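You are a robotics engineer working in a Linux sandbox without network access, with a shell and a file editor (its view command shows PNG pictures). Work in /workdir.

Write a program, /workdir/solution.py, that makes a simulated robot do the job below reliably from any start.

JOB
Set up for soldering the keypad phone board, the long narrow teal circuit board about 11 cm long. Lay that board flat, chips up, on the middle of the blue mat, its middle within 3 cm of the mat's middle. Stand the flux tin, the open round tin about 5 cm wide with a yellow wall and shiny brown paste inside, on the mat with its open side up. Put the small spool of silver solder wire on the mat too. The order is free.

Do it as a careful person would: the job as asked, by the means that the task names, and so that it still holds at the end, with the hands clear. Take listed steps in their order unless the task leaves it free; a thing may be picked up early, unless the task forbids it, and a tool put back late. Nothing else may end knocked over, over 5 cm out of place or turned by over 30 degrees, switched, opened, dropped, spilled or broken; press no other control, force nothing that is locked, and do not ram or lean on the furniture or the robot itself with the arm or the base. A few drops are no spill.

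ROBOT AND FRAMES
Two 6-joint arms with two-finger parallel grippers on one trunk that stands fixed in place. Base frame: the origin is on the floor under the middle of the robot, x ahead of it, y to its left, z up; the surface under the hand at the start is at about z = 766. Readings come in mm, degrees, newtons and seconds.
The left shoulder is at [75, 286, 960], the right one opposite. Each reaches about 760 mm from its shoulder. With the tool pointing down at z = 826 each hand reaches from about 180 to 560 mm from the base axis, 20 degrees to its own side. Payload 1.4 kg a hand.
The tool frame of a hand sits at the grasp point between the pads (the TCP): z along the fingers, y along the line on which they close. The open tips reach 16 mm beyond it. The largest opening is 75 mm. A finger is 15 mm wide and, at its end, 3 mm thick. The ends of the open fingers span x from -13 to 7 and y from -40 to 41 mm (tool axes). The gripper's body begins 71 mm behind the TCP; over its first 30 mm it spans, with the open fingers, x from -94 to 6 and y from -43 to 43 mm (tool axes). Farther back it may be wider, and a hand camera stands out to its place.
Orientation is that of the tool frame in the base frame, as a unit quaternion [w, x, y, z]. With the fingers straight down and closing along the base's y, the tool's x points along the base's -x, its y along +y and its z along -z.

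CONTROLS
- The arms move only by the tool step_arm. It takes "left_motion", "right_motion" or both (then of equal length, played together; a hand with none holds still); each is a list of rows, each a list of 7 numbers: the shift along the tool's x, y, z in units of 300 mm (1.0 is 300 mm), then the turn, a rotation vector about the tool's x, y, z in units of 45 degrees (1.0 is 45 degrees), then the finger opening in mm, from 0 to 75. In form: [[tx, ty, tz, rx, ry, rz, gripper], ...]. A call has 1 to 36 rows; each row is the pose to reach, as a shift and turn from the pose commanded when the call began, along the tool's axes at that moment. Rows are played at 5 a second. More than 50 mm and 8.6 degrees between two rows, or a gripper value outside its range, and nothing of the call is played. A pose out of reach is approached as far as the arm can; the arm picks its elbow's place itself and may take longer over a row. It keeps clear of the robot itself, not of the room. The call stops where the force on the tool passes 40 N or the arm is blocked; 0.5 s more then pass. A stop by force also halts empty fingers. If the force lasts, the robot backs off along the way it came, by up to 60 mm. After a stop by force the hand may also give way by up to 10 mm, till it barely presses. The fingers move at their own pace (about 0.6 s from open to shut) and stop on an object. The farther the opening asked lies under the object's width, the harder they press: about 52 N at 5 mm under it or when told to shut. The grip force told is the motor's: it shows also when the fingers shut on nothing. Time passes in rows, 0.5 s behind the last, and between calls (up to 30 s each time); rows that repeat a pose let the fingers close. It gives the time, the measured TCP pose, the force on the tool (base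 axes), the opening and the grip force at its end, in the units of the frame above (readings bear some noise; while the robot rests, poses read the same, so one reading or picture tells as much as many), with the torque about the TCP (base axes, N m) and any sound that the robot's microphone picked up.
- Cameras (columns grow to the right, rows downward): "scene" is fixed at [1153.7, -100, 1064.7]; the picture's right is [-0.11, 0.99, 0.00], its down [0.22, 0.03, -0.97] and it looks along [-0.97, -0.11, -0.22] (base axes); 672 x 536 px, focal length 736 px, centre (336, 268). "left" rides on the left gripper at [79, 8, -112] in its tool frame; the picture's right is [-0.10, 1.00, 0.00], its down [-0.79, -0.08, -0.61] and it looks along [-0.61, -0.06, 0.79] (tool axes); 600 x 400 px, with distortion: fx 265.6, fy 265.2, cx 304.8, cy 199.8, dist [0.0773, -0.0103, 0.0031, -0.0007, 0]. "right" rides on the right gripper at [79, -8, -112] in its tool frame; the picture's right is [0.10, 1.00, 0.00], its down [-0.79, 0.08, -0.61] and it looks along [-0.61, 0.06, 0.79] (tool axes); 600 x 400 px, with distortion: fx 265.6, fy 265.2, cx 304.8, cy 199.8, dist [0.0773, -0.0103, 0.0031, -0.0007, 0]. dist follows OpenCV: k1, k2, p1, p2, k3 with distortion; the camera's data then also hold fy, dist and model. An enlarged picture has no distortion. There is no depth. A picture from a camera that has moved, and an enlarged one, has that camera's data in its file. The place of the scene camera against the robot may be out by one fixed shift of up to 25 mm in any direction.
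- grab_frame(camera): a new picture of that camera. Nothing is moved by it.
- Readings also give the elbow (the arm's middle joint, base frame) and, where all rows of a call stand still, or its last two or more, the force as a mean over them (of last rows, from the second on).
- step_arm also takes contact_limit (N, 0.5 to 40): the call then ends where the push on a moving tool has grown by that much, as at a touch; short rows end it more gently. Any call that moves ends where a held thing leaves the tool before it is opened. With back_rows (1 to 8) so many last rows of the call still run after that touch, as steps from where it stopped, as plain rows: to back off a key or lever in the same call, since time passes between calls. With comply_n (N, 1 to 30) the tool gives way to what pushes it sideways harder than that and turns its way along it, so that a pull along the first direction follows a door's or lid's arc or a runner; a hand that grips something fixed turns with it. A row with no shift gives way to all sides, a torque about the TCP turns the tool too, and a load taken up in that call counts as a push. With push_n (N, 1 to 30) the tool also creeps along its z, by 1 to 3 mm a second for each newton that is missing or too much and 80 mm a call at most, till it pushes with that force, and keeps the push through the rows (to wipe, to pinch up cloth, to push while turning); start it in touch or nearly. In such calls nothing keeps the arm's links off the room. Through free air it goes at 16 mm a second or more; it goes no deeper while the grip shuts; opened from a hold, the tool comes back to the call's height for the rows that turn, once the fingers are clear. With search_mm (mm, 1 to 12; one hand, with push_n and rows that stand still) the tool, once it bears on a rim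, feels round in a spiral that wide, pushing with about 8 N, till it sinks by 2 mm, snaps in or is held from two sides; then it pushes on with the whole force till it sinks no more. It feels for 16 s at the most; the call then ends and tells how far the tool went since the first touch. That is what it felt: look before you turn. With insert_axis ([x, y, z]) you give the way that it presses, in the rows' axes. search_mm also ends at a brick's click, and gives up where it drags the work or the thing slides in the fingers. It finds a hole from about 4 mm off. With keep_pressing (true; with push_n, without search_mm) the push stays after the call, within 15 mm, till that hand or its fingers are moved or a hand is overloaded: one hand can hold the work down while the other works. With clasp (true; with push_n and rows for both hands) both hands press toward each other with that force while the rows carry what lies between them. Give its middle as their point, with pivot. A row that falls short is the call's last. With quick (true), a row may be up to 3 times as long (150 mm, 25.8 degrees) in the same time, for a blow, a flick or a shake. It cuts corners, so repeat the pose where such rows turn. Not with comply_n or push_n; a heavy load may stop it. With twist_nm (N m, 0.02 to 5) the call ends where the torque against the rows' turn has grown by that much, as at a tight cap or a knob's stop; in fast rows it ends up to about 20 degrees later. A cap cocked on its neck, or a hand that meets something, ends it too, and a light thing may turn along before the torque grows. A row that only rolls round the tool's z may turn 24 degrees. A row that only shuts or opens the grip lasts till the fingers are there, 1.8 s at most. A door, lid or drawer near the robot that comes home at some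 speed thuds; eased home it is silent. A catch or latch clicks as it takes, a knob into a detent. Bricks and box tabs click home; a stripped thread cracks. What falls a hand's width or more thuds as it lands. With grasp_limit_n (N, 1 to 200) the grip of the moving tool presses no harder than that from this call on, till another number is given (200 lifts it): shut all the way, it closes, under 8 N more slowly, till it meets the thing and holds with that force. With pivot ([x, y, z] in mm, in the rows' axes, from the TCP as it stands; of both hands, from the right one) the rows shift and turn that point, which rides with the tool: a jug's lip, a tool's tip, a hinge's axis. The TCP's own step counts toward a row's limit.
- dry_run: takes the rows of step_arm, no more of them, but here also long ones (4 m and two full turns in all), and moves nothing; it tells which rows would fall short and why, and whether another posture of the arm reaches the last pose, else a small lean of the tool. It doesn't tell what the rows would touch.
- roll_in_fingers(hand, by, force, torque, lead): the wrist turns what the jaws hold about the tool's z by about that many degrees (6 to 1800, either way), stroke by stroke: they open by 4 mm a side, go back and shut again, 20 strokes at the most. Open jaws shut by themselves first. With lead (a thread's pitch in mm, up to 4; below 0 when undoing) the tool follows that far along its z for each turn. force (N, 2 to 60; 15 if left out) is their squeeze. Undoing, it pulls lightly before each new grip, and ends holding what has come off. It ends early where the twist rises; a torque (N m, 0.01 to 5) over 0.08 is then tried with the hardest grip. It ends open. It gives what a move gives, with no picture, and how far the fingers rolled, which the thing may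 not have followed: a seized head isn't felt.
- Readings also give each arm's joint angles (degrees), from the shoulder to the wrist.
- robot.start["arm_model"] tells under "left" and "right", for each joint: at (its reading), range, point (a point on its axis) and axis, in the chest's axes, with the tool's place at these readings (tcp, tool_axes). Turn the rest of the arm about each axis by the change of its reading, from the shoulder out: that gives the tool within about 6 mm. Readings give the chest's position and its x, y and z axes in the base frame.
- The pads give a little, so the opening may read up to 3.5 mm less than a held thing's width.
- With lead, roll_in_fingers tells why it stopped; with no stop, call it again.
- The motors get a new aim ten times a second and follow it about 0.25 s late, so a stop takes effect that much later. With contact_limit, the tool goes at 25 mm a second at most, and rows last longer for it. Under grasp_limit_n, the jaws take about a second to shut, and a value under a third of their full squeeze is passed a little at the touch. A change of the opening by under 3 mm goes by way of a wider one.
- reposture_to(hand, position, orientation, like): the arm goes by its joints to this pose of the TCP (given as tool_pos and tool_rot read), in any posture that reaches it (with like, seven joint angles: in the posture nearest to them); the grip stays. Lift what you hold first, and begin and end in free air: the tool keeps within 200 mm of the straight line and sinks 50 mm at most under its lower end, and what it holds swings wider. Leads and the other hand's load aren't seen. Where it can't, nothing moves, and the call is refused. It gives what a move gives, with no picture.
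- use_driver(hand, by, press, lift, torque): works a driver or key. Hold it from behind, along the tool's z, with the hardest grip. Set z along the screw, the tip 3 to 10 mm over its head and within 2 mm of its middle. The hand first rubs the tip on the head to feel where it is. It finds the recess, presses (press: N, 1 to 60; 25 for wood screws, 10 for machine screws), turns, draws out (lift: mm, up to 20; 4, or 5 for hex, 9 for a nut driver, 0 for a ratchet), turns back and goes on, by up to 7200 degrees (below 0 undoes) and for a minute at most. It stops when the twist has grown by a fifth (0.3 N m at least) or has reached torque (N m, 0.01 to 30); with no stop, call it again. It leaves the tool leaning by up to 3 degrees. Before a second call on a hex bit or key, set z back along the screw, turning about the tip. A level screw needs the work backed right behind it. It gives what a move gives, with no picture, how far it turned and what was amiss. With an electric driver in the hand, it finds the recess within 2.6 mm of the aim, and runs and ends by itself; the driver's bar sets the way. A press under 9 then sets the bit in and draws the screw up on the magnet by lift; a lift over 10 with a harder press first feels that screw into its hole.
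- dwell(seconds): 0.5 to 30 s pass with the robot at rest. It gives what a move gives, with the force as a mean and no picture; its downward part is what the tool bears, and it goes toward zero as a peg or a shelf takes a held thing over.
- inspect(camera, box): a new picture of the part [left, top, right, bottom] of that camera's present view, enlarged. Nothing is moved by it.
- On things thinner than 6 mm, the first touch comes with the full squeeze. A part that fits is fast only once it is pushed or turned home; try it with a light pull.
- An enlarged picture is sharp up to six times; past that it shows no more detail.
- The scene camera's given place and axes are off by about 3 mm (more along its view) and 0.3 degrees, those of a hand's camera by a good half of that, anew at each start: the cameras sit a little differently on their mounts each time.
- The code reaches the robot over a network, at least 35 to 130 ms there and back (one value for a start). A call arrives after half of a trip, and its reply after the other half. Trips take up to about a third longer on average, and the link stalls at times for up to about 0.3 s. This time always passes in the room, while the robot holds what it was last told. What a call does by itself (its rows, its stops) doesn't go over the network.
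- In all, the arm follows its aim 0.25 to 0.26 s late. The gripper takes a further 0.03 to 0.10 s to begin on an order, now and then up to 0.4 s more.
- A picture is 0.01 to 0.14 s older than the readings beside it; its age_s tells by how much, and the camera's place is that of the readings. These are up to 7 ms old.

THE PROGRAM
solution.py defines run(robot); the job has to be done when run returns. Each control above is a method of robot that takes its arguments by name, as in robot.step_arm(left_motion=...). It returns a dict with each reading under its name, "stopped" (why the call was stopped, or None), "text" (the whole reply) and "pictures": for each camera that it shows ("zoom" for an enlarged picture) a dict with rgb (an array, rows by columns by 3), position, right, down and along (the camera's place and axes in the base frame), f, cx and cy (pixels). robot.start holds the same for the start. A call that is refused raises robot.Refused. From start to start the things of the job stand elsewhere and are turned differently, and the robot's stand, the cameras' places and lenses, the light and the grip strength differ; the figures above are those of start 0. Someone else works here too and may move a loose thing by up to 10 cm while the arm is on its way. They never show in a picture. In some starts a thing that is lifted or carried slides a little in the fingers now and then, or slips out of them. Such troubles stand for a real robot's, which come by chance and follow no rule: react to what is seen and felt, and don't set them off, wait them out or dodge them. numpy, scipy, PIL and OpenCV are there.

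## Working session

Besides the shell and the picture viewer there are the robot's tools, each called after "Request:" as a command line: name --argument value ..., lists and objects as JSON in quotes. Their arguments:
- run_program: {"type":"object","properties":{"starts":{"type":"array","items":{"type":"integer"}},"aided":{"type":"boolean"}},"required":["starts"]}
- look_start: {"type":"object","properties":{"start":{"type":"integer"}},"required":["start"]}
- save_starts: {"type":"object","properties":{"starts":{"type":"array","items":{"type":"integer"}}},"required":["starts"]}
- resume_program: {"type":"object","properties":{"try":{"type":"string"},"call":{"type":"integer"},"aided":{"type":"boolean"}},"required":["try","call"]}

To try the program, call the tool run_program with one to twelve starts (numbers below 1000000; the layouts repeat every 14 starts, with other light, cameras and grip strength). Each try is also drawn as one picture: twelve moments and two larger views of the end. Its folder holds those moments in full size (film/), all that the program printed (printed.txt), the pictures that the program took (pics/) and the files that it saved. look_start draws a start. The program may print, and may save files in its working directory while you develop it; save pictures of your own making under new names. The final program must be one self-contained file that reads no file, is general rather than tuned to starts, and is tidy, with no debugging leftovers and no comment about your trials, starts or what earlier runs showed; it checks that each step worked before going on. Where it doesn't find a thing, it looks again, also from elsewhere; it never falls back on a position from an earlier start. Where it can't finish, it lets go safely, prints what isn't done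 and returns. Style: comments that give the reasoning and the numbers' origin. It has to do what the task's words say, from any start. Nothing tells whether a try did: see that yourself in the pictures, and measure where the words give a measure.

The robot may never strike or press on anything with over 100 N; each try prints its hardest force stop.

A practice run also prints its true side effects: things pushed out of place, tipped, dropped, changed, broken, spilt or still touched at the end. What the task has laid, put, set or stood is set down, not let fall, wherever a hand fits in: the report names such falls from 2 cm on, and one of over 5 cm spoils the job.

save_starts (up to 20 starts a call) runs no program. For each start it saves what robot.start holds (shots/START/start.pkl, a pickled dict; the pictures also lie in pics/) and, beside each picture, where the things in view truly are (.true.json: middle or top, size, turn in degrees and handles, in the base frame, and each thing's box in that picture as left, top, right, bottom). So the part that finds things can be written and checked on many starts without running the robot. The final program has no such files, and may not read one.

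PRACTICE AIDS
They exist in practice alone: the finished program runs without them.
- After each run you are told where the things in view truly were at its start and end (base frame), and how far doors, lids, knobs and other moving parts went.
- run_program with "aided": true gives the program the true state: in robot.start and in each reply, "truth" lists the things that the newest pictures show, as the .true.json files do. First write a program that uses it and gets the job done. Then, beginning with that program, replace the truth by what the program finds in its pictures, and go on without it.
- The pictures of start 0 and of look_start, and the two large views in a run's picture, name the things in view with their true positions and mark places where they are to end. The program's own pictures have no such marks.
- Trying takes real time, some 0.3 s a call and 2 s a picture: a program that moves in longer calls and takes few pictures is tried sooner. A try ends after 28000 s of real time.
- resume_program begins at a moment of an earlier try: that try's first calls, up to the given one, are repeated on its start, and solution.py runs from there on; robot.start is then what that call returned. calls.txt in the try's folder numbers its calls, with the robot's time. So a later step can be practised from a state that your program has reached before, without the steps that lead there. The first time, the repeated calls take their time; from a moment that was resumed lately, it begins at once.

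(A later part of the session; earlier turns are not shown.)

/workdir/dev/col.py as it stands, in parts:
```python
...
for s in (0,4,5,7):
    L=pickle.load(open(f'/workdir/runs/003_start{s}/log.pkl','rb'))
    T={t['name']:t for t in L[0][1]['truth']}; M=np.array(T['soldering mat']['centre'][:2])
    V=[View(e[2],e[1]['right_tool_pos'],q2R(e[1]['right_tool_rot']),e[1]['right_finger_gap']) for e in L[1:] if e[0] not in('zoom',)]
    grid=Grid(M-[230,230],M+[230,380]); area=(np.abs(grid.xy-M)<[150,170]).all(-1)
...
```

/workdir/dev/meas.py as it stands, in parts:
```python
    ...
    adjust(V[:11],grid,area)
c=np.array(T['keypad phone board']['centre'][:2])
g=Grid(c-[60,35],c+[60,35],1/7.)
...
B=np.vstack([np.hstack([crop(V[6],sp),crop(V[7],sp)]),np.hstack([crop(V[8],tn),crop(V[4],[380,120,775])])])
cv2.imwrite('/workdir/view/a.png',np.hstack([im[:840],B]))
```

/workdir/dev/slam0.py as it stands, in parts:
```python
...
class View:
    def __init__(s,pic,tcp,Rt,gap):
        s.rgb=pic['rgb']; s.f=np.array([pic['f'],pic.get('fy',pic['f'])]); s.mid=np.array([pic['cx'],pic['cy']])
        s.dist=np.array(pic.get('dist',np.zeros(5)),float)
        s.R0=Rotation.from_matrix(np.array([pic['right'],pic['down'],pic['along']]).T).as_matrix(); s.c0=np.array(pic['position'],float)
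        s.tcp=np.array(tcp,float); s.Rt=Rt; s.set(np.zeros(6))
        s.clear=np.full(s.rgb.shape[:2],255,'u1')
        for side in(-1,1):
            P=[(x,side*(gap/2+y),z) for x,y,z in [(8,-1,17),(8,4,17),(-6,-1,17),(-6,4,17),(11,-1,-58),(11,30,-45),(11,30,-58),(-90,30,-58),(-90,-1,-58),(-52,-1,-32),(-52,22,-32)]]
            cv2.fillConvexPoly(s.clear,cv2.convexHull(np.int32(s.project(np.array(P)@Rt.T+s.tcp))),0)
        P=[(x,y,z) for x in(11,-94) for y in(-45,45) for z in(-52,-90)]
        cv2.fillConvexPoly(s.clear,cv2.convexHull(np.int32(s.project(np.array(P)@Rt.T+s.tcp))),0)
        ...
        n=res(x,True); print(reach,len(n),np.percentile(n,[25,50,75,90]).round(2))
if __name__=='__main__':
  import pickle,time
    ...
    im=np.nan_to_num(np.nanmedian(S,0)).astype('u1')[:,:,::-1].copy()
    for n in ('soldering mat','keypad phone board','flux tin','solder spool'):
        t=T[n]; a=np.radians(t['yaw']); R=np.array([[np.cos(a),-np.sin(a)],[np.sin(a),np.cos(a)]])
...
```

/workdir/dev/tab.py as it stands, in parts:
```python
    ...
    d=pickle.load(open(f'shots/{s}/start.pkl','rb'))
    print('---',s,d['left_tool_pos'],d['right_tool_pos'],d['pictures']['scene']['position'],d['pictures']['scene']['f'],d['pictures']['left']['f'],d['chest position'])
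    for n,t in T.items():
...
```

```bash
cd /workdir; mkdir -p src; cat > src/p1_head.py <<'E'
"""Set up for soldering: the keypad phone board on the middle of the blue mat,
the flux tin and the solder spool on the mat beside it.

The arm's readings are a few millimetres and degrees off, so they serve only as
a first guess. The hand camera surveys the bench from several places, the views
are aligned on the mat's own texture, and every later picture is placed on that
map, which tells where the hand really is. The things are found by fitting
their outlines to the pictures. After every move the bench is surveyed anew, and
whatever is not yet (or no longer) in its place is moved next.

Units are mm, degrees and newtons. Positions are in the map's frame, which is
the base frame to within a few millimetres.
"""
from collections import namedtuple

import cv2
import numpy as np
from scipy.ndimage import map_coordinates, maximum_filter
from scipy.optimize import least_squares
from scipy.spatial.transform import Rotation

SHEET_Z = 766.0             # the white sheet under the mat: the given surface height
MAT_Z = SHEET_Z + 4.0       # the mat is 4 mm thick
MAT_SIZE = (286.0, 341.0)   # the smallest rectangle round the mat, which is not quite square-cut
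UP = np.array([0.0, 0.0, 1.0])


class Trouble(Exception):
    """A step did not work; the message says what was seen or felt."""


# ------------------------------------------------------------------ geometry

def turn(vector):
    """Rotation matrix of a rotation vector in degrees."""
    return cv2.Rodrigues(np.radians(np.asarray(vector, float)))[0]


def turn_of(matrix):
    """Rotation vector, in degrees, of a rotation matrix."""
    return Rotation.from_matrix(matrix).as_rotvec(degrees=True)


def attitude(yaw, lean):
    """Tool axes with the closing line level, the hand facing `yaw` and the
    fingers pointing `lean` degrees forward of straight down."""
    return turn([0, 0, yaw]) @ turn([0, -lean, 0]) @ np.diag([-1.0, 1.0, -1.0])


def wrap(angle, period=360.0):
    return (angle + period / 2) % period - period / 2


def box(xs, ys, zs):
    return np.array([(x, y, z) for x in xs for y in ys for z in zs], float)


def blur(image, sigma):
    return cv2.GaussianBlur(image.astype(np.float32), (0, 0), sigma)


def morph(mask, operation, size):
    disc = cv2.getStructuringElement(cv2.MORPH_ELLIPSE, (size, size))
    return cv2.morphologyEx(mask.astype(np.uint8), operation, disc) > 0


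def distance_to(mask):
    return cv2.distanceTransform((~mask).astype(np.uint8), cv2.DIST_L2, 5)


class Grid:
    """A raster over the bench; rows run along x and columns along y."""

    def __init__(self, low, high, step=1.0):
        self.low, self.step = np.array(low, float), step
        self.shape = tuple(np.ceil((np.array(high) - self.low) / step).astype(int))
        self.xy = self.low + step * np.moveaxis(np.indices(self.shape), 0, -1)

    def points(self, z):
        return np.dstack([self.xy, np.broadcast_to(z, self.shape)])

    def to_xy(self, pixels):
        return self.low + self.step * np.asarray(pixels, float)[..., ::-1]

    def to_pixels(self, points):
        return ((np.asarray(points, float)[..., :2] - self.low) / self.step)[..., ::-1]

    def read(self, raster, points, outside=0.0):
        cells = np.rint(self.to_pixels(points)).astype(int)
        column, row = cells[..., 0], cells[..., 1]
        inside = (row >= 0) & (row < self.shape[0]) & (column >= 0) & (column < self.shape[1])
        return np.where(inside, raster[row * inside, column * inside], outside)

    def fill(self, points):
        """Mask of the convex hull of the points."""
        mask = np.zeros(self.shape, np.uint8)
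        cv2.fillConvexPoly(mask, cv2.convexHull(np.rint(self.to_pixels(points)).astype(np.int32)), 1)
        return mask > 0


E
cat > src/p2_view.py <<'E'
# ------------------------------------------------------------------ pictures

def camera_axes(picture):
    axes = np.array([picture["right"], picture["down"], picture["along"]], float).T
    return Rotation.from_matrix(axes).as_matrix()


def edge_field(image):
    """Edge direction as (cos, sin) of its doubled angle, so that light-to-dark and
    dark-to-light count alike and plain clutter averages to zero. It saturates
    at a contrast of about 5 % a pixel, which makes it blind to the lighting."""
    level = np.log(blur(image, 0.7) + 12)
    gx = cv2.Sobel(level, cv2.CV_32F, 1, 0, scale=1 / 8)
    gy = cv2.Sobel(level, cv2.CV_32F, 0, 1, scale=1 / 8)
    xx, yy, xy = (gx * gx).mean(2), (gy * gy).mean(2), (gx * gy).mean(2)
    return np.dstack([yy - xx, -2 * xy]) / (xx + yy + 0.05 ** 2)[..., None]


def doubled(direction):
    """(cos, sin) of the doubled angle of 2-D directions."""
    x, y = direction[..., 0], direction[..., 1]
    return np.stack([x * x - y * y, 2 * x * y], -1) / (x * x + y * y + 1e-9)[..., None]


class View:
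    """A picture and its camera's pose. `error` is how the hand truly lies
    against its reading: a shift, then a turn about the TCP."""

    def __init__(self, picture, tool=None, gap=0.0):
        self.rgb = np.ascontiguousarray(picture["rgb"])
        self.focal = np.array([picture["f"], picture.get("fy", picture["f"])])
        self.centre = np.array([picture["cx"], picture["cy"]])
        self.dist = picture.get("dist", np.zeros(5))
        self.read_eye, self.read_axes = np.array(picture["position"], float), camera_axes(picture)
        self.pivot = self.read_eye if tool is None else tool[0]
        self.set_error(np.zeros(6))
        self.clear = np.full(self.rgb.shape[:2], 255, np.uint8)
        if tool is not None:
            self.mask_gripper(tool, gap)
        self.edges = edge_field(self.rgb)

    def mask_gripper(self, tool, gap):
        """Marks the pixels that the two fingers and the gripper's body cover."""
        finger = np.vstack([box((8, -6), (-1, 4), (17,)), box((-52,), (-1, 22), (-32,)),
                            box((11,), (30,), (-45,)), box((11, -90), (-1, 30), (-58,))])
        parts = [(finger + [0, gap / 2, 0]) * [1, side, 1] for side in (-1, 1)]
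        for part in parts + [box((11, -94), (-45, 45), (-52, -90))]:
            pixels = self.project(tool[0] + part @ tool[1].T).astype(np.int32)
            cv2.fillConvexPoly(self.clear, cv2.convexHull(pixels), 0)

    def pose_with(self, error):
        twist = turn(error[3:])
        return self.pivot + error[:3] + twist @ (self.read_eye - self.pivot), twist @ self.read_axes

    def set_error(self, error):
        self.error = np.array(error, float)
        self.eye, self.axes = self.pose_with(self.error)

    def project(self, points):
        local = (points - self.eye) @ self.axes
        # Far outside the picture the lens model folds back; clipping keeps such points outside.
        x, y = np.moveaxis(np.clip(local[..., :2] / np.maximum(local[..., 2:], 1.0), -1.6, 1.6), -1, 0)
        k1, k2, p1, p2 = self.dist[:4]
        r2 = x * x + y * y
        radial = 1 + k1 * r2 + k2 * r2 * r2
        bent = np.stack([x * radial + 2 * p1 * x * y + p2 * (r2 + 2 * x * x),
                         y * radial + p1 * (r2 + 2 * y * y) + 2 * p2 * x * y], -1)
        return bent * self.focal + self.centre

    def sample(self, image, pixels):
        """The image's values at a 2-D array of pixels, and which of them are in clear view."""
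        pixels = pixels.astype(np.float32)
        return (cv2.remap(image, pixels, None, cv2.INTER_LINEAR),
                cv2.remap(self.clear, pixels, None, cv2.INTER_LINEAR) == 255)

    def plan(self, grid, z):
        """The picture as seen from straight above, true to scale at height z."""
        return self.sample(self.rgb, self.project(grid.points(z)))

    def rays(self, points):
        return (points - self.eye) @ self.axes

    def hits(self, rays, error, z):
        """Where the rays would meet the heights z if the hand had this error."""
        eye, axes = self.pose_with(error)
        along = rays @ axes.T
        return eye[:2] + along[:, :2] * ((z - eye[2]) / along[:, 2])[:, None]


def white_of(image, seen):
    """The white sheet's colour, scaled to green = 1. The sheet is the only large
    surface round the mat that is bright in all three channels."""
    pixels = image[seen].astype(np.float32)
    pixels = pixels[pixels.max(1) < 250]
    dullest = pixels.min(1)
    white = np.median(pixels[dullest >= np.percentile(dullest, 92)], axis=0)
    return white / white[1]


def colours(image, white):
    """Green level, red / green and blue / green after white balance."""
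    red, green, blue = np.moveaxis(image / white + 1, -1, 0)
    return green, red / green, blue / green


def mat_blue(image, white):
    """Clean mat measures red / green 0.4 and blue / green 1.0 to 1.35; the blue
    tools round it lie at 1.45 and more."""
    _, red, blue = colours(image, white)
    return (red < 0.62) & (blue > 0.95) & (blue < 1.42)


def largest_part(mask):
    count, labels, stats, _ = cv2.connectedComponentsWithStats(mask.astype(np.uint8))
    if count < 2:
        raise Trouble("no blue mat is in view")
    return labels == 1 + np.argmax(stats[1:, cv2.CC_STAT_AREA])


def texture(image, seen):
    """Fine detail of a plan, free of shadows and exposure."""
    level, weight = np.log(image[..., 1:].mean(2) + 10), seen.astype(np.float32)
    fine, coarse = (blur(level * weight, s) / (blur(weight, s) + 1e-6) for s in (0.8, 6))
    return (fine - coarse) * weight


def match_patches(first, second, usable, reach):
    """Pixel pairs at which 23 mm patches of two plans agree, sought within `reach`."""
    half = 11
    rim = half + reach
    inner = cv2.blur(usable.astype(np.float32), (2 * half + 1,) * 2) > 0.97
    inner[:rim] = inner[-rim:] = inner[:, :rim] = inner[:, -rim:] = False
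    corners = cv2.goodFeaturesToTrack(first, 160, 0.002, 8, mask=inner.astype(np.uint8), blockSize=13)
    pairs = []
    for u, v in ([] if corners is None else corners[:, 0].astype(int)):
        fit = cv2.matchTemplate(second[v - rim:v + rim + 1, u - rim:u + rim + 1],
                                first[v - half:v + half + 1, u - half:u + half + 1], cv2.TM_CCOEFF_NORMED)
        i, j = np.unravel_index(fit.argmax(), fit.shape)
        best = fit[i, j]
        if best < 0.7 or not (0 < i < 2 * reach and 0 < j < 2 * reach):
            continue
        du, dv = ((after - before) / (2 * (2 * best - before - after) + 1e-9)
                  for before, after in ((fit[i, j - 1], fit[i, j + 1]), (fit[i - 1, j], fit[i + 1, j])))
        # The mat's row of little squares repeats, so the best fit has to be the only one.
        fit[max(i - 3, 0):i + 4, max(j - 3, 0):j + 4] = 0
        if fit.max() < best - 0.05:
            pairs.append((u, v, u + j - reach + du, v + i - reach + dv))
    pairs = np.reshape(pairs, (-1, 4))
    return pairs[:, :2], pairs[:, 2:]


def tempered(misses, tolerance):
    """2-D misses as Cauchy residuals: false matches and raised things lose their pull."""
    size = np.linalg.norm(misses, axis=1, keepdims=True) + 1e-9
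    return (misses / size * np.sqrt(np.log1p((size / tolerance) ** 2))).ravel()


def median_plan(plans):
    """Per-cell median of the plans that see a cell, and which cells any of them sees."""
    stack = np.sort([np.where(seen[..., None], image, np.inf) for image, seen in plans], axis=0)
    count = np.sum([seen for _, seen in plans], axis=0)
    middle = [np.take_along_axis(stack, index[None, ..., None], 0)[0]
              for index in (np.maximum(count - 1, 0) // 2, count // 2)]
    return np.where(count[..., None] > 0, np.mean(middle, axis=0), 0).astype(np.float32), count > 0


# ----------------------------------------------------------- the bench's map

def rough_mat_middle(views):
    """The mat's middle to within a few centimetres, from pictures taken as read."""
    grid = Grid((100, -700), (1000, 700), 4.0)
    blue = np.zeros(grid.shape, bool)
    for view in views:
        image, seen = view.plan(grid, MAT_Z)
        if seen.any():
            blue |= seen & mat_blue(image, white_of(image, seen))
    mat = largest_part(morph(blue, cv2.MORPH_OPEN, 7))
    return np.array(cv2.minAreaRect(grid.xy[mat].astype(np.float32))[0])


class Bench:
    """The mat's outline and a plan of the bench, made from overlapping views."""

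    def __init__(self, views, middle):
        # The things may lie on the mat or up to about 20 cm beside it.
        self.grid = Grid(middle - [260, 290], middle + [260, 370])
        self.white = np.median([white_of(*view.plan(self.grid, MAT_Z)) for view in views], axis=0)
        # Start wide, on all that lies within the mat's half diagonal; end narrow, on bare mat.
        self.floor_z = np.full(self.grid.shape, MAT_Z)
        self.align(views, 24, 3.0, np.linalg.norm(self.grid.xy - middle, axis=-1) < 200)
        self.trace_mat(views)
        for reach, tolerance in ((8, 1.0), (4, 0.3)):
            self.align(views, reach, tolerance)
        self.rescale(views, self.trace_mat(views))
        self.trace_mat(views)
        self.refresh(views)

    def align(self, views, reach, tolerance, area=None):
        """Finds each view's error so that all of them agree on the floor's texture."""
        plans = []
        for view in views:
            image, seen = view.plan(self.grid, self.floor_z)
            usable = self.bare(image, seen) & self.on_mat if area is None else area
            plans.append((texture(image, seen), seen & usable))
        links = []
        for i, (first, usable_i) in enumerate(plans):
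            for j, (second, usable_j) in enumerate(plans[:i]):
                a, b = map(self.floor_points, match_patches(first, second, usable_i & usable_j, reach))
                links.append((i, views[i].rays(a), j, views[j].rays(b), a[:, 2]))
        for k in range(len(views)):
            if sum(len(z) for i, _, j, _, z in links if k in (i, j)) < 20:
                raise Trouble("the views of the mat do not fit together")

        def residuals(flat):
            errors = flat.reshape(-1, 6)
            misses = [views[i].hits(a, errors[i], z) - views[j].hits(b, errors[j], z) for i, a, j, b, z in links]
            # The errors are some mm and degrees, and change by about 2 mm and 1 degree between postures.
            common = errors.mean(0)
            return np.r_[tempered(np.vstack(misses), tolerance), common / [3, 3, 6, 4, 4, 4],
                         ((errors - common) / [2, 2, 2, 1, 1, 1]).ravel()]

        solved = least_squares(residuals, np.ravel([view.error for view in views]), max_nfev=20).x
        for view, error in zip(views, solved.reshape(-1, 6)):
            view.set_error(error)

    def floor_points(self, pixels):
        xy = self.grid.to_xy(pixels)
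        return np.c_[xy, self.floor_at(xy)]

    def floor_at(self, points):
        return self.grid.read(self.floor_z, points, SHEET_Z)

    def trace_mat(self, views):
        """Finds the mat's outline and middle; returns the sides of the rectangle round it."""
        image, seen = median_plan([view.plan(self.grid, MAT_Z) for view in views])
        mat = largest_part(morph(seen & mat_blue(image, self.white), cv2.MORPH_OPEN, 5))
        points = self.grid.xy[mat].astype(np.float32)
        middle, sides, _ = cv2.minAreaRect(points)
        self.middle, self.on_mat = np.array(middle), self.grid.fill(points)
        self.inset = distance_to(~self.on_mat)
        self.floor_z = np.where(self.on_mat, MAT_Z, SHEET_Z)
        return np.sort(sides)

    def rescale(self, views, sides):
        """The readings fix the map's scale to 2 %; the mat's size does better."""
        ratios = np.array(MAT_SIZE) / sides
        self.ratios = ratios
        if abs(ratios[0] - ratios[1]) > 0.04 or abs(ratios.mean() - 1) > 0.1:
            raise Trouble("the blue patch measures %.0f by %.0f mm, unlike the mat" % tuple(sides))
        for view in views:
            shift = (ratios.mean() - 1) * (view.eye - [*self.middle, MAT_Z])
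            view.set_error(view.error + np.r_[shift, 0, 0, 0])

    def bare(self, image, seen):
        """Where a plan shows bare mat or bare sheet. The mat's stains go down to half
        its brightness and to a greenish grey; cables and brass are redder, the
        iron is darker, and chips and plastic are brighter in red."""
        green, red, blue = colours(blur(image, 0.7), self.white)
        clean = seen & self.on_mat & mat_blue(image, self.white)
        green = green / np.median(green[clean if clean.sum() > 500 else seen])
        mat = (green > 0.34) & (red < 0.98) & (red * green < 0.85) & (blue > 0.84) & (blue < 1.45)
        sheet = (green > 0.55) & (np.abs(red - 1) < 0.13) & (np.abs(blue - 1) < 0.13)
        # Along the mat's edge the two blend.
        border = (self.inset < 4) & (distance_to(self.on_mat) < 4) & (green > 0.34) & (red < 1.1) & (blue > 0.87)
        return seen & (np.where(self.on_mat, mat, sheet) | border)

    def refresh(self, views):
        """Takes these views as the bench's present state."""
        self.views = views
        image, seen = median_plan([view.plan(self.grid, self.floor_z) for view in views])
        self.texture, self.usable = texture(image, seen), self.bare(image, seen)

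    def locate(self, view, guess):
        """Places a new view on the map. Where too little of the floor's texture is
        in view it keeps the guessed error, and says so by returning False."""
        view.set_error(guess)
        for reach, tolerance in ((14, 1.5), (4, 0.4)):
            image, seen = view.plan(self.grid, self.floor_z)
            usable = self.usable & self.bare(image, seen)
            mapped, shown = map(self.floor_points, match_patches(self.texture, texture(image, seen), usable, reach))
            rays = view.rays(shown)

            def misses(error):
                return view.hits(rays, error, mapped[:, 2]) - mapped[:, :2]

            def residuals(error):
                return np.r_[tempered(misses(error), tolerance), (error - guess) / [3, 3, 2, 1, 1, 1]]

            view.set_error(least_squares(residuals, view.error, max_nfev=30).x)
        agreeing = np.linalg.norm(misses(view.error), axis=1) < 0.8
        view.stat = (int(agreeing.sum()), len(agreeing))
        if agreeing.sum() < max(10, 0.5 * len(agreeing)):
            view.set_error(guess)
            return False
        return True


E
cat > src/p3_things.py <<'E'
# ---------------------------------------------------------------- the things

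def placed(local, poses):
    """Points of a thing's own frame at each pose (x, y, z of its underside, yaw)."""
    poses = np.asarray(poses, float)
    cos, sin = np.cos(np.radians(poses[..., 3:])), np.sin(np.radians(poses[..., 3:]))
    x, y, z = np.moveaxis(np.asarray(local, float), -1, 0)
    return np.stack([poses[..., :1] + cos * x - sin * y, poses[..., 1:2] + sin * x + cos * y,
                     poses[..., 2:3] + z], -1)


def line_edges(corners, z, spacing=3.0):
    """Points along a closed polygon, and the direction of the edge at each."""
    points, directions = [], []
    for start, end in zip(np.array(corners, float), np.roll(corners, -1, axis=0)):
        length = np.linalg.norm(end - start)
        count = max(1, round(length / spacing))
        for k in range(count):
            points.append([*(start + (end - start) * (k + 0.5) / count), z])
            directions.append([*((end - start) / length), 0])
    return np.array(points), np.array(directions)


def circle_edges(centre, first_axis, second_axis, radius, count):
    angles = np.linspace(0, 2 * np.pi, count, endpoint=False)[:, None]
    return (centre + radius * (np.cos(angles) * first_axis + np.sin(angles) * second_axis),
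            np.cos(angles) * second_axis - np.sin(angles) * first_axis)


def joined(edge_sets):
    return tuple(np.vstack(part) for part in zip(*edge_sets))


def rectangle(x0, x1, y0, y1):
    return [(x0, y0), (x1, y0), (x1, y1), (x0, y1)]


class Thing:
    """A thing's own frame has its origin under its middle and y along the line on
    which the fingers close. Subclasses give its measures, taken from close
    pictures, and `edges(eye)`: its visible edges for an eye in that frame."""
    period = 360.0      # the turn after which it looks the same; 0 for a round thing

    def solid(self, pose):
        """Corner points of its body."""
        return placed([(*corner, z) for corner in self.outline for z in (0, self.height)], pose)

    def score(self, views, poses, smooth=0.0):
        """For each pose, how well the pictures' edges follow the thing's: 0 by chance, 1 at best."""
        total, count, wanted = 0.0, 0.0, 0
        for view in views:
            eye = turn([0, 0, -poses[0, 3]]) @ (view.eye - poses[0, :3])
            points, directions = self.edges(eye)
            pixels = view.project(placed(points, poses))
            along = view.project(placed(points + directions, poses)) - pixels
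            field, seen = view.sample(view.smoothed(smooth), pixels)
            total = total + ((field * doubled(along)).sum(-1) * seen).sum(-1)
            count, wanted = count + seen.sum(-1), wanted + len(points)
        # A pose that is mostly out of view must not win on a few lucky points.
        return total / np.maximum(count, 0.35 * wanted)

    def refine(self, views, pose, stages):
        """Climbs to the best pose nearby; each stage is (step in mm, step in z, blur in pixels)."""
        pose = np.array(pose, float)
        moves = box((0, -1, 1), (0, -1, 1), (0, -1, 1))
        lever = np.abs(self.outline).max()
        for step, rise, smooth in stages:
            steps = np.c_[moves[:, :2] * step, np.zeros(27), moves[:, 2] * np.degrees(step / lever) * bool(self.period)]
            if rise:
                # Height shows mostly as size, so it is tried along the line of sight.
                sight = np.mean([view.eye for view in views], axis=0) - pose[:3]
                steps = np.vstack([steps + np.r_[sign * rise * sight / sight[2], 0] for sign in (0, -1, 1)])
            for _ in range(8):
                scores = self.score(views, pose + steps, smooth)
                pose = pose + steps[scores.argmax()]
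                if scores.argmax() == 0:
                    break
        return pose, scores.max()

    def candidates(self, bench, count=12):
        """The poses at which its outline from above best fits the survey."""
        grid = Grid(bench.grid.low, bench.grid.xy[-1, -1], 1.5)
        field, weight = 0.0, 0.0
        for view in bench.views:
            image, seen = view.plan(grid, bench.floor_at(grid.xy) + self.plan_height)
            seen = morph(seen, cv2.MORPH_ERODE, 7)
            field, weight = field + edge_field(image) * seen[..., None], weight + seen
        field = blur(field / np.maximum(weight, 2)[..., None], 1.0)
        points, directions = self.edges(1e4 * UP)
        half = int(np.linalg.norm(points[:, :2], axis=1).max() / grid.step) + 2
        yaws = np.arange(0, self.period, self.yaw_step) if self.period else np.zeros(1)
        best, best_yaw = np.full(grid.shape, -np.inf), np.zeros(grid.shape)
        for yaw in yaws:
            cells = np.rint(placed(points, [0, 0, 0, yaw])[:, :2] / grid.step).astype(int) + half
            kernel = np.zeros((2 * half + 1, 2 * half + 1, 2), np.float32)
            np.add.at(kernel, tuple(cells.T), doubled(placed(directions, [0, 0, 0, yaw])[:, 1::-1]))
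            fit = sum(cv2.filter2D(field[..., k], -1, kernel[..., k]) for k in (0, 1))
            best_yaw[fit > best], best = yaw, np.maximum(best, fit)
        peaks = np.argwhere(best == maximum_filter(best, 9))
        peaks = peaks[np.argsort(-best[tuple(peaks.T)])[:count]]
        return [np.array([*grid.xy[i, j], bench.floor_at(grid.xy[i, j]), best_yaw[i, j]]) for i, j in peaks]

    def shades(self, views, pose, white, local):
        """Colours (see `colours`) that the views show at points of the thing."""
        samples = [view.sample(view.rgb, view.project(placed(local, pose))[None]) for view in views]
        return colours(np.vstack([image[seen] for image, seen in samples]), white)

    def find(self, bench):
        """Its pose in the survey, or None."""
        fits = []
        for pose in self.candidates(bench):
            pose, _ = self.refine(bench.views, pose, [(2.0, 0, 2.0), (1.0, 0, 1.0)])
            pose, score = self.refine(bench.views, pose, [(0.5, 0.5, 0.0)])
            fits.append((score, pose, self.coloured_right(bench.views, pose, bench.white)))
        self.fits = sorted(fits, key=lambda fit: -fit[0])
        fits = [fit for fit in self.fits if fit[2]]
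        return fits[0][1] if fits and fits[0][0] > self.least_score else None


class Board(Thing):
    name = "keypad phone board"
    height, plan_height, width = 3.0, 2.0, 37.0
    outline = np.array([(-50, -10), (-50, 15), (-36, 18.5), (43, 18.5), (50, 12), (50, -10), (44, -18.5), (-45, -18.5)])
    yaw_step, least_score = 4.0, 0.3
    # Its parts: the small can, a black chip, the SIM holder, a white chip, the
    # shield frame, the chip in that frame and the connector.
    parts = [rectangle(-32, -22.3, -20, -11.5), rectangle(-21, -15.5, -10, -2), rectangle(-23, -9, 1, 17),
             rectangle(-11.5, -6.5, -19, -14), [(7, -18.5), (7, 13.5), (26, 13.5), (27.5, 3), (35, 0), (36, -18.5)],
             rectangle(15, 25.5, -12, -2), rectangle(45.5, 50, -10, 11.5)]
    pattern = joined([line_edges(part, 2.5) for part in parts] + [line_edges(outline, 1.0, 6.0)])

    def edges(self, eye):
        return self.pattern

    def coloured_right(self, views, pose, white):
        # The bare strip across its middle is teal; the other phone board is near black.
        _, red, _ = self.shades(views, pose, white, box((-3, 0, 3), (-10, -5, 0, 5, 10), (1,)))
        return red.size > 0 and np.median(red) < 0.9


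class Tin(Thing):
    name = "flux tin"
    height, plan_height, width = 12.0, 12.0, 46.0
    period, least_score = 0.0, 0.3
    rim = circle_edges(height * UP, *np.eye(3)[:2], width / 2, 40)
    outline = rim[0][::2, :2]

    def edges(self, eye):
        points, directions = self.rim
        facing = (points[:, :2] * (eye[:2] - points[:, :2])).sum(1) > 0.15 * self.width / 2 * eye[2]
        return joined([self.rim, (points[facing] - self.height * UP, directions[facing])])

    def coloured_right(self, views, pose, white):
        # The brown paste lacks blue, except under its solder blobs and its gloss.
        _, red, blue = self.shades(views, pose, white, box(range(-14, 15, 4), range(-14, 15, 4), (10,)))
        return red.size > 0 and np.mean((blue < 0.88) & (red > 0.95)) > 0.25


class Spool(Thing):
    """Lies on its side, its axis along y."""
    name = "solder spool"
    height, plan_height, width = 29.0, 14.5, 39.0
    outline = np.array(rectangle(-14.5, 14.5, -19.5, 19.5))
    period, yaw_step, least_score = 180.0, 10.0, 0.3
    core, bore = 10.5, 4.5      # radii of the wound wire and of the hole through it

    def edges(self, eye):
        across, axis, _ = np.eye(3)
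        middle, end = self.height / 2 * UP, self.width / 2
        sight = (eye - middle) / np.linalg.norm(eye - middle)
        side = np.cross(axis, sight) / np.linalg.norm(np.cross(axis, sight))
        along = np.linspace(-14, 14, 10)[:, None] * axis
        sets = [(middle + along + sign * self.core * side, np.tile(axis, (10, 1))) for sign in (-1, 1)]
        for sign in (-1, 1):
            sets.append(circle_edges(middle + sign * (end - 0.5) * axis, across, UP, self.height / 2, 22))
            if sign * sight[1] > 0.3:
                sets.append(circle_edges(middle + sign * end * axis, across, UP, self.bore, 8))
        points, directions = joined(sets)
        # Drop what lies behind the core or the nearer flange.
        way = points[:, None] - middle + np.arange(2, 60, 1.5)[:, None] * sight
        radius, offset = np.hypot(way[..., 0], way[..., 2]), np.abs(way[..., 1])
        in_flange = (radius < self.height / 2 - 1) & (np.abs(offset - end + 1.2) < 1) & (way[..., 1] * points[:, 1:2] < 0)
        shown = ~(in_flange | ((radius < self.core - 0.7) & (offset < end - 1))).any(1)
        return points[shown], directions[shown]

    def coloured_right(self, views, pose, white):
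        # Silver: grey, tinged by whatever it mirrors.
        _, red, blue = self.shades(views, pose, white, box((-6, -2, 2, 6), range(-12, 13, 6), (self.height / 2,)))
        return red.size > 0 and abs(np.median(red) - 1) < 0.25 and abs(np.median(blue) - 1) < 0.2


E
python3 - <<'E'
import re
s=open('/workdir/src/p2_view.py').read()
s=s.replace("""        self.edges = edge_field(self.rgb)
""","""        self.fields = {0.0: edge_field(self.rgb)}

    def smoothed(self, sigma):
        \"\"\"The picture's edge field, blurred so that it attracts from farther off.\"\"\"
        if sigma not in self.fields:
            self.fields[sigma] = blur(self.fields[0.0], sigma)
        return self.fields[sigma]
""")
open('/workdir/src/p2_view.py','w').write(s)
E
cat > dev/t1.py <<'E'
import pickle,time,sys
exec(''.join(open(f'/workdir/src/{n}.py').read() for n in('p1_head','p2_view','p3_things')))
np.set_printoptions(precision=1,suppress=True,linewidth=170)
def q2R(q): return Rotation.from_quat([q[1],q[2],q[3],q[0]]).as_matrix()
def sview(s):
    return [View(s['pictures']['scene'])]+[View(s['pictures'][h],(np.array(s[h+'_tool_pos']),q2R(s[h+'_tool_rot'])),s[h+'_finger_gap']) for h in('left','right')]
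if __name__=='__main__':
  import json
  for k in range(20):
    s=pickle.load(open(f'/workdir/shots/{k}/start.pkl','rb'))
    T={t['name']:t for t in json.load(open(f'/workdir/shots/{k}/pics/000_scene.true.json'))['things']}
    print((rough_mat_middle(sview(s))-T['soldering mat']['centre'][:2]).round(),end=' ')
  print()
  out=[]
  for s in (0,4,5,7):
    L=pickle.load(open(f'/workdir/runs/003_start{s}/log.pkl','rb'))
    T={t['name']:t for t in L[0][1]['truth']}; M=np.array(T['soldering mat']['centre'][:2])
    V=[View(e[2],(np.array(e[1]['right_tool_pos']),q2R(e[1]['right_tool_rot'])),e[1]['right_finger_gap']) for e in L[1:] if e[0] not in('zoom',)]
    t=time.time(); B=Bench(V[:6],rough_mat_middle(sview(L[0][1]))); print('---',s,round(time.time()-t,1),B.middle-M,B.ratios*100,B.white*100,np.mean([v.error for v in V[:6]],0))
    g=V[5].error
    for v in V[6:]:
        ok=B.locate(v,g); g=v.error; print('   ',ok,v.stat,v.error)
    for th,vs in ((Board(),V[9:11]),(Tin(),V[8:9]),(Spool(),V[6:8])):
        t=time.time(); p=th.find(B)
        print(th.name,round(time.time()-t,1),p,T[th.name]['centre'],T[th.name]['yaw'],' '.join('%.2f%s'%(f[0],'' if f[2] else 'x') for f in th.fits[:7]))
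        if p is not None:
          for v in vs:
            q,_=th.refine([v],p,[(2,0,3.),(1,0,1.5),(.4,0,0.)]); q2,sc=th.refine([v],q,[(.5,1,1.),(.25,.5,0.)]); print('      close',q-p,round(_,2),q2-p,round(sc,2))
    im,seen=median_plan([v.plan(B.grid,B.floor_z) for v in B.views]); im=im[:,:,::-1].astype('u1').copy()
    im[~B.usable,2]=255
    cv2.drawContours(im,cv2.findContours(B.on_mat.astype('u1'),0,2)[0],-1,(0,255,0))
    out.append(im)
  cv2.imwrite('/workdir/view/a.png',np.vstack([np.hstack(out[:2]),np.hstack(out[2:])]))
E
python3 dev/t1.py
```

```text
[-30.  11.] [-19.  12.] [ -8. -12.] [-23. -12.] [-21.  18.] [-12.   5.] [-21.  12.] [-4. -0.] [  7. -26.] [ 11. -25.] [ -9. -22.] [ 2. -2.] [-16.   0.] [-4. 20.] [-11.   8.] [-24.  12.] [13. -7.] [-3. -6.] [-3. -2.] [-2. -0.] 
--- 0 5.4 [-5.5 -2.3] [104.6 107.6] [102.2 100.  101. ] [-9.8  1.3  6.9  1.4 -2.7 -1.3]
    True (12, 19) [-9.5  1.   2.5  0.9 -2.1 -1. ]
    True (10, 16) [-10.4   4.3   1.5   1.6  -2.4  -1.3]
    True (34, 44) [-11.2  -4.9   1.2   1.2  -1.6  -1.1]
    False (0, 0) [-11.2  -4.9   1.2   1.2  -1.6  -1.1]
    True (38, 45) [-7.6 -1.2  3.2  1.8 -2.  -1.1]
    True (37, 46) [-7.2 -1.2  3.3  1.8 -2.  -1.2]
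    True (36, 46) [-7.5 -1.5  2.6  1.9 -2.  -1.2]
keypad phone board 2.8 [447.3 -82.2 771.    0. ] [451.0, -78.0, 771.0] -90.0 0.62 0.27 0.27x 0.26 0.25x 0.24x 0.24x
      close [-5.   0.4  0.  -1.6] 0.09 [-5.8  0.2 -3.  -1.6] 0.13
      close [0.  0.4 0.  0.5] 0.67 [1.2 0.1 3.5 0.2] 0.74
flux tin 0.8 [349.9  16.5 766.    0. ] [354.0, 17.0, 772.0] -162.0 0.89 0.54x 0.40x 0.38x 0.37x 0.37x 0.34x
      close [ 0.  -0.6  0.   0. ] 0.78 [ 1.4 -1.8  2.   0. ] 0.78
solder spool 1.1 None [419.0, 43.0, 781.0] -90.0 0.30 0.26x 0.25 0.25 0.25x 0.16 0.12
--- 4 4.0 [-3.5 10.4] [100.6 104. ] [101.1 100.  102.3] [-3.7  0.2  4.9 -3.2  1.5  2.8]
    True (29, 31) [ 2.6 -3.3 -2.3 -3.9 -0.1  2.3]
    True (66, 69) [-3.7  0.1 -2.8 -4.4  1.   2.7]
    True (55, 60) [ 1.1 -3.8  0.3 -3.8  0.3  2.8]
    True (95, 105) [-3.9  0.8  1.6 -3.3  1.2  3. ]
    True (72, 79) [-4.4  0.9  1.2 -3.4  1.4  3. ]
    True (69, 76) [-3.7  0.9  1.2 -3.3  1.4  2.9]
    True (84, 91) [-3.3  0.8  0.9 -3.4  1.4  2.9]
keypad phone board 2.9 [448.7 -19.8 771.5   0.6] [451.0, -28.0, 771.0] -90.0 0.67 0.29 0.27 0.26x 0.26x 0.25 0.25x
      close [ 0.  -0.4  0.   0. ] 0.73 [-1.6 -0.4  3.   0. ] 0.78
      close [-0.4  0.   0.   0. ] 0.74 [-1.7 -0.2  2.5 -0.3] 0.78
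flux tin 0.6 [346.9  64.5 767.    0. ] [351.0, 55.0, 772.0] 133.0 0.86 0.55x 0.44x 0.41x 0.40x 0.36x 0.34x
      close [ 0.  -0.6  0.   0. ] 0.89 [-0.6 -1.5  3.5  0. ] 0.92
solder spool 1.2 [287.4 -78.  762.   90. ] [419.0, 93.0, 781.0] -90.0 0.32 0.29 0.28x 0.19x 0.16x 0.16 0.13
      close [0. 0. 0. 0.] 0.0 [0. 0. 0. 0.] 0.0
      close [0. 0. 0. 0.] 0.0 [0. 0. 0. 0.] 0.0
--- 5 5.2 [-4.7  3.1] [103.4 106.7] [ 96.8 100.  105.1] [-8.9  1.1  8.1 -0.8 -2.7 -2.4]
    False (1, 1) [-10.1   5.7   6.3   0.1  -2.6  -2.7]
    True (55, 69) [-9.2  7.1  4.5  0.3 -2.9 -2.6]
    True (34, 48) [-8.3  4.   3.2 -0.4 -3.  -2.6]
    True (74, 92) [-8.   3.4  4.2 -0.7 -2.9 -2.4]
    True (54, 73) [-8.   3.9  4.1 -0.7 -2.9 -2.4]
    True (52, 66) [-7.8  3.4  4.1 -0.7 -2.9 -2.4]
    True (72, 82) [-7.8  3.6  3.9 -0.6 -2.8 -2.4]
keypad phone board 3.2 [497.2 -28.6 771.5   0. ] [501.0, -28.0, 771.0] -90.0 0.63 0.34x 0.31x 0.26x 0.26x 0.25x 0.25
      close [-0.4  0.4  0.   0. ] 0.71 [-2.4  0.4  3.  -0.3] 0.74
      close [-0.6  0.4  0.   0. ] 0.69 [-2.4  0.7  2.5 -0.3] 0.72
flux tin 0.6 [369.6  84.4 766.5   0. ] [375.0, 81.0, 772.0] 171.0 0.89 0.59x 0.44x 0.40x 0.35x 0.35x 0.34x
      close [-0.4 -0.2  0.   0. ] 0.92 [-1.6 -1.3  3.5  0. ] 0.94
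solder spool 1.1 None [452.0, 92.0, 781.0] -173.0 0.32x 0.27 0.26x 0.24 0.20x 0.20x 0.13
--- 7 4.4 [-5.1  2.7] [102.3 105.9] [ 87.  100.  107.7] [-6.9  0.8  7.6 -1.4 -1.6 -0.7]
    False (6, 8) [-8.6  4.6  4.3 -1.3 -2.  -1.1]
    True (50, 62) [-5.6  3.9  4.1 -1.  -1.8 -1. ]
    True (36, 48) [-5.   1.2  2.3 -1.3 -2.4 -1. ]
    True (76, 102) [-5.9  2.9  4.5 -1.6 -1.8 -0.8]
    True (59, 69) [-5.5  2.6  3.7 -1.7 -1.8 -0.6]
    True (59, 66) [-5.1  2.7  3.6 -1.6 -1.7 -0.6]
    True (68, 80) [-5.2  2.4  3.4 -1.6 -1.6 -0.6]
keypad phone board 2.8 [447.2  21.5 771.    0. ] [451.0, 22.0, 771.0] -90.0 0.64 0.31x 0.30 0.28x 0.26x 0.26 0.25x
      close [ 0.   0.4  0.  -0.5] 0.71 [-2.   0.4  3.5 -0.5] 0.77
      close [0.  0.4 0.  0. ] 0.72 [-2.1  0.4  3.  -0.3] 0.77
flux tin 0.6 [327.7 109.  766.5   0. ] [333.0, 106.0, 772.0] 137.0 0.86 0.55x 0.45 0.42x 0.40x 0.36x 0.36x
      close [ 0.4 -0.6  0.   0. ] 0.92 [ 0.1 -1.   1.5  0. ] 0.92
solder spool 1.1 [ 344.1 -364.6  762.     2.9] [419.0, 143.0, 781.0] -90.0 0.31 0.29x 0.26 0.26 0.26x 0.25x 0.25x
      close [0. 0. 0. 0.] 0.0 [0. 0. 0. 0.] 0.0
      close [0. 0. 0. 0.] 0.0 [0. 0. 0. 0.] 0.0
```

View /workdir/view/a.png

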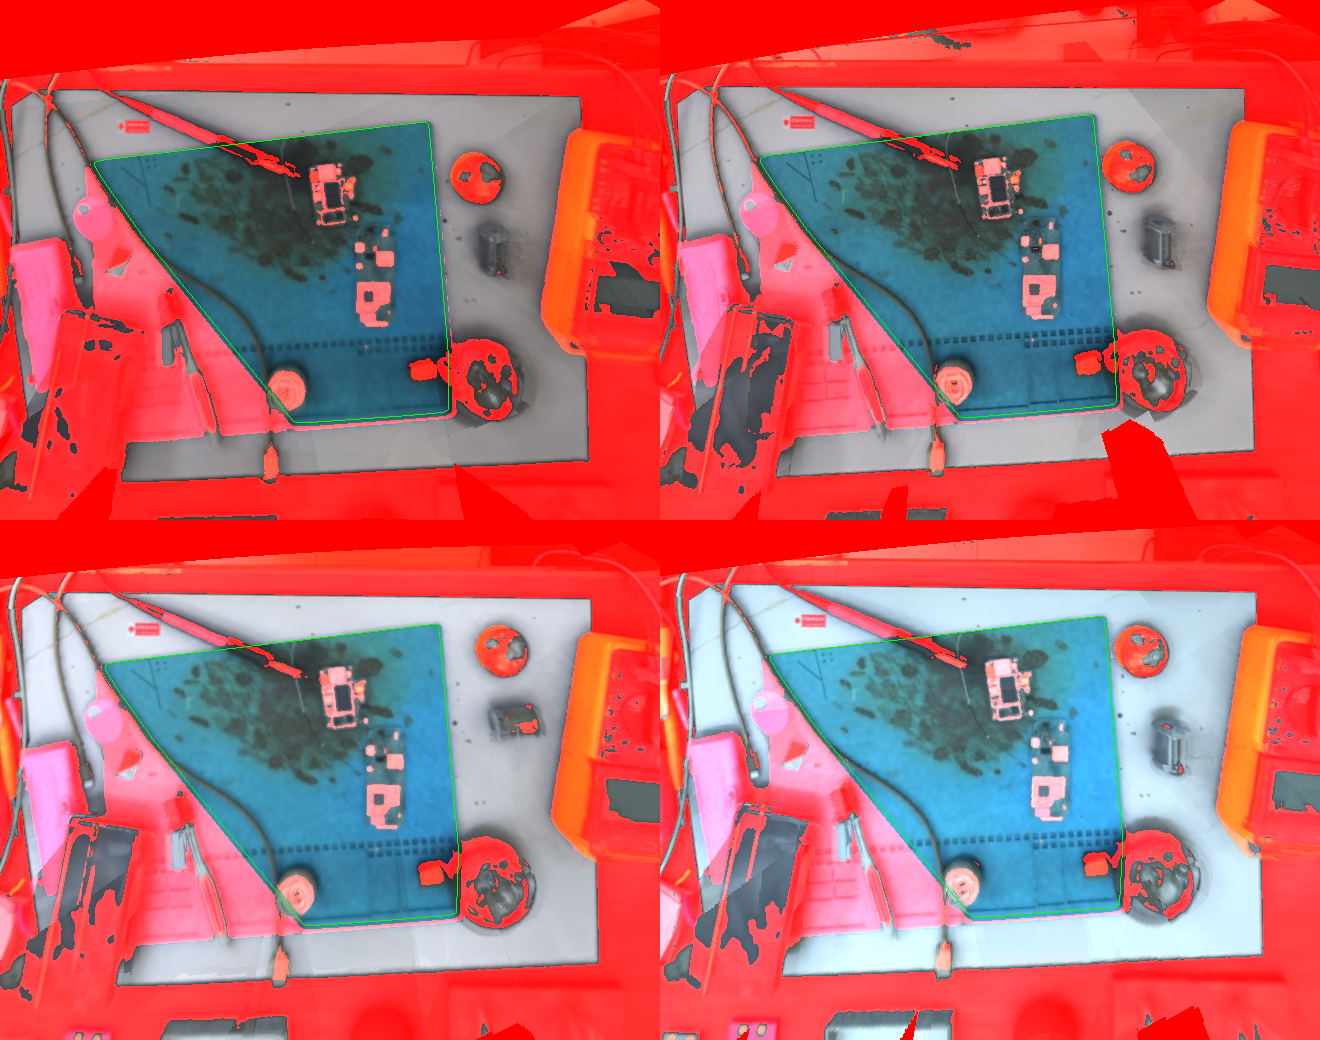

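```bash
cd /workdir; python3 - <<'E'
s=open('/workdir/src/p2_view.py').read()
s=s.replace("""        mat = largest_part(morph(seen & mat_blue(image, self.white), cv2.MORPH_OPEN, 5))
""","""        # Closing joins the pieces that a cable across the mat cuts it into.
        blue = morph(seen & mat_blue(image, self.white), cv2.MORPH_OPEN, 5)
        mat = largest_part(morph(blue, cv2.MORPH_CLOSE, 13))
""")
open('/workdir/src/p2_view.py','w').write(s)
E
cat > dev/t2.py <<'E'
from t1 import *
D={}
for s in (0,4,5,7):
    L=pickle.load(open(f'/workdir/runs/003_start{s}/log.pkl','rb'))
    T={t['name']:t for t in L[0][1]['truth']}; M=np.array(T['soldering mat']['centre'][:2])
    V=[View(e[2],(np.array(e[1]['right_tool_pos']),q2R(e[1]['right_tool_rot'])),e[1]['right_finger_gap']) for e in L[1:] if e[0] not in('zoom',)]
    B=Bench(V[:6],rough_mat_middle(sview(L[0][1]))); print('---',s,B.middle-M,B.ratios*100,np.mean([v.error for v in V[:6]],0))
    g=V[5].error
    for v in V[6:]: B.locate(v,g); g=v.error
    t=T['solder spool']; a=np.radians(t['yaw']); c=np.array(t['centre'][:2])+13.5*np.array([np.cos(a),np.sin(a)])
    th=Spool(); p=np.array([*c,766,t['yaw']]); vs=V[:6]+V[7:8]
    p,sc=th.refine(B.views,p,[(2,0,3.),(1,0,1.),(.5,.5,0)]); print(p,c,sc)
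    for n,vals in(('core',(9,9.5,10,10.5,11,11.5,12)),('width',(36,37,38,39,40,41))):
        print(n,[round(type('S',(Spool,),{n:x})().refine(vs,p,[(.5,.5,0),(.25,.25,0)])[1],2) for x in vals])
    D[s]=(B,V,T)
    if s in(0,7):
        im=B.views[3].plan(B.grid,770)[0][150:420,170:440]; gr,r,b=colours(im.astype('f4'),B.white)
        D['im%d'%s]=np.hstack([im[:,:,::-1]]+[cv2.cvtColor(np.clip(x,0,255).astype('u1'),cv2.COLOR_GRAY2BGR) for x in ((r-.3)*255,(b-.6)*300)])
cv2.imwrite('/workdir/view/a.png',cv2.resize(np.vstack([D['im0'],D['im7']]),None,fx=1.5,fy=1.5))
E
cd dev; python3 t2.py
```

```text
--- 0 [ -8.9 -10.3] [104.9 104.9] [-7.7  1.4  2.2  1.5 -2.7 -1.3]
[414.8  26.2 766.5 -90. ] [419.   29.5] 0.42962111170206124
core [np.float64(0.33), np.float64(0.35), np.float64(0.37), np.float64(0.4), np.float64(0.41), np.float64(0.42), np.float64(0.42)]
width [np.float64(0.42), np.float64(0.41), np.float64(0.41), np.float64(0.4), np.float64(0.36), np.float64(0.34)]
--- 4 [-5.7  3.2] [101.1 101. ] [-1.7  0.2 -0.2 -3.2  1.5  2.8]
[ 417.8   83.3  764.  -100.3] [419.   79.5] 0.30662538836836056
core [np.float64(0.28), np.float64(0.29), np.float64(0.29), np.float64(0.29), np.float64(0.28), np.float64(0.28), np.float64(0.48)]
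width [np.float64(0.3), np.float64(0.3), np.float64(0.3), np.float64(0.29), np.float64(0.27), np.float64(0.27)]
--- 5 [-9.8 -6.9] [103.9 103.8] [-6.5  1.2  3.1 -0.8 -2.7 -2.5]
[ 436.6   88.9  766.  -173. ] [438.6  90.4] 0.465293490129512
core [np.float64(0.38), np.float64(0.41), np.float64(0.43), np.float64(0.46), np.float64(0.48), np.float64(0.49), np.float64(0.47)]
width [np.float64(0.49), np.float64(0.48), np.float64(0.48), np.float64(0.46), np.float64(0.41), np.float64(0.37)]
--- 7 [-10.6  -5.9] [103.3 103.4] [-5.5  0.9  3.2 -1.4 -1.6 -0.8]
[414.3 129.  767.5 -90. ] [419.  129.5] 0.49458334414496785
core [np.float64(0.41), np.float64(0.44), np.float64(0.47), np.float64(0.49), np.float64(0.51), np.float64(0.51), np.float64(0.49)]
width [np.float64(0.47), np.float64(0.5), np.float64(0.51), np.float64(0.49), np.float64(0.45), np.float64(0.41)]
```

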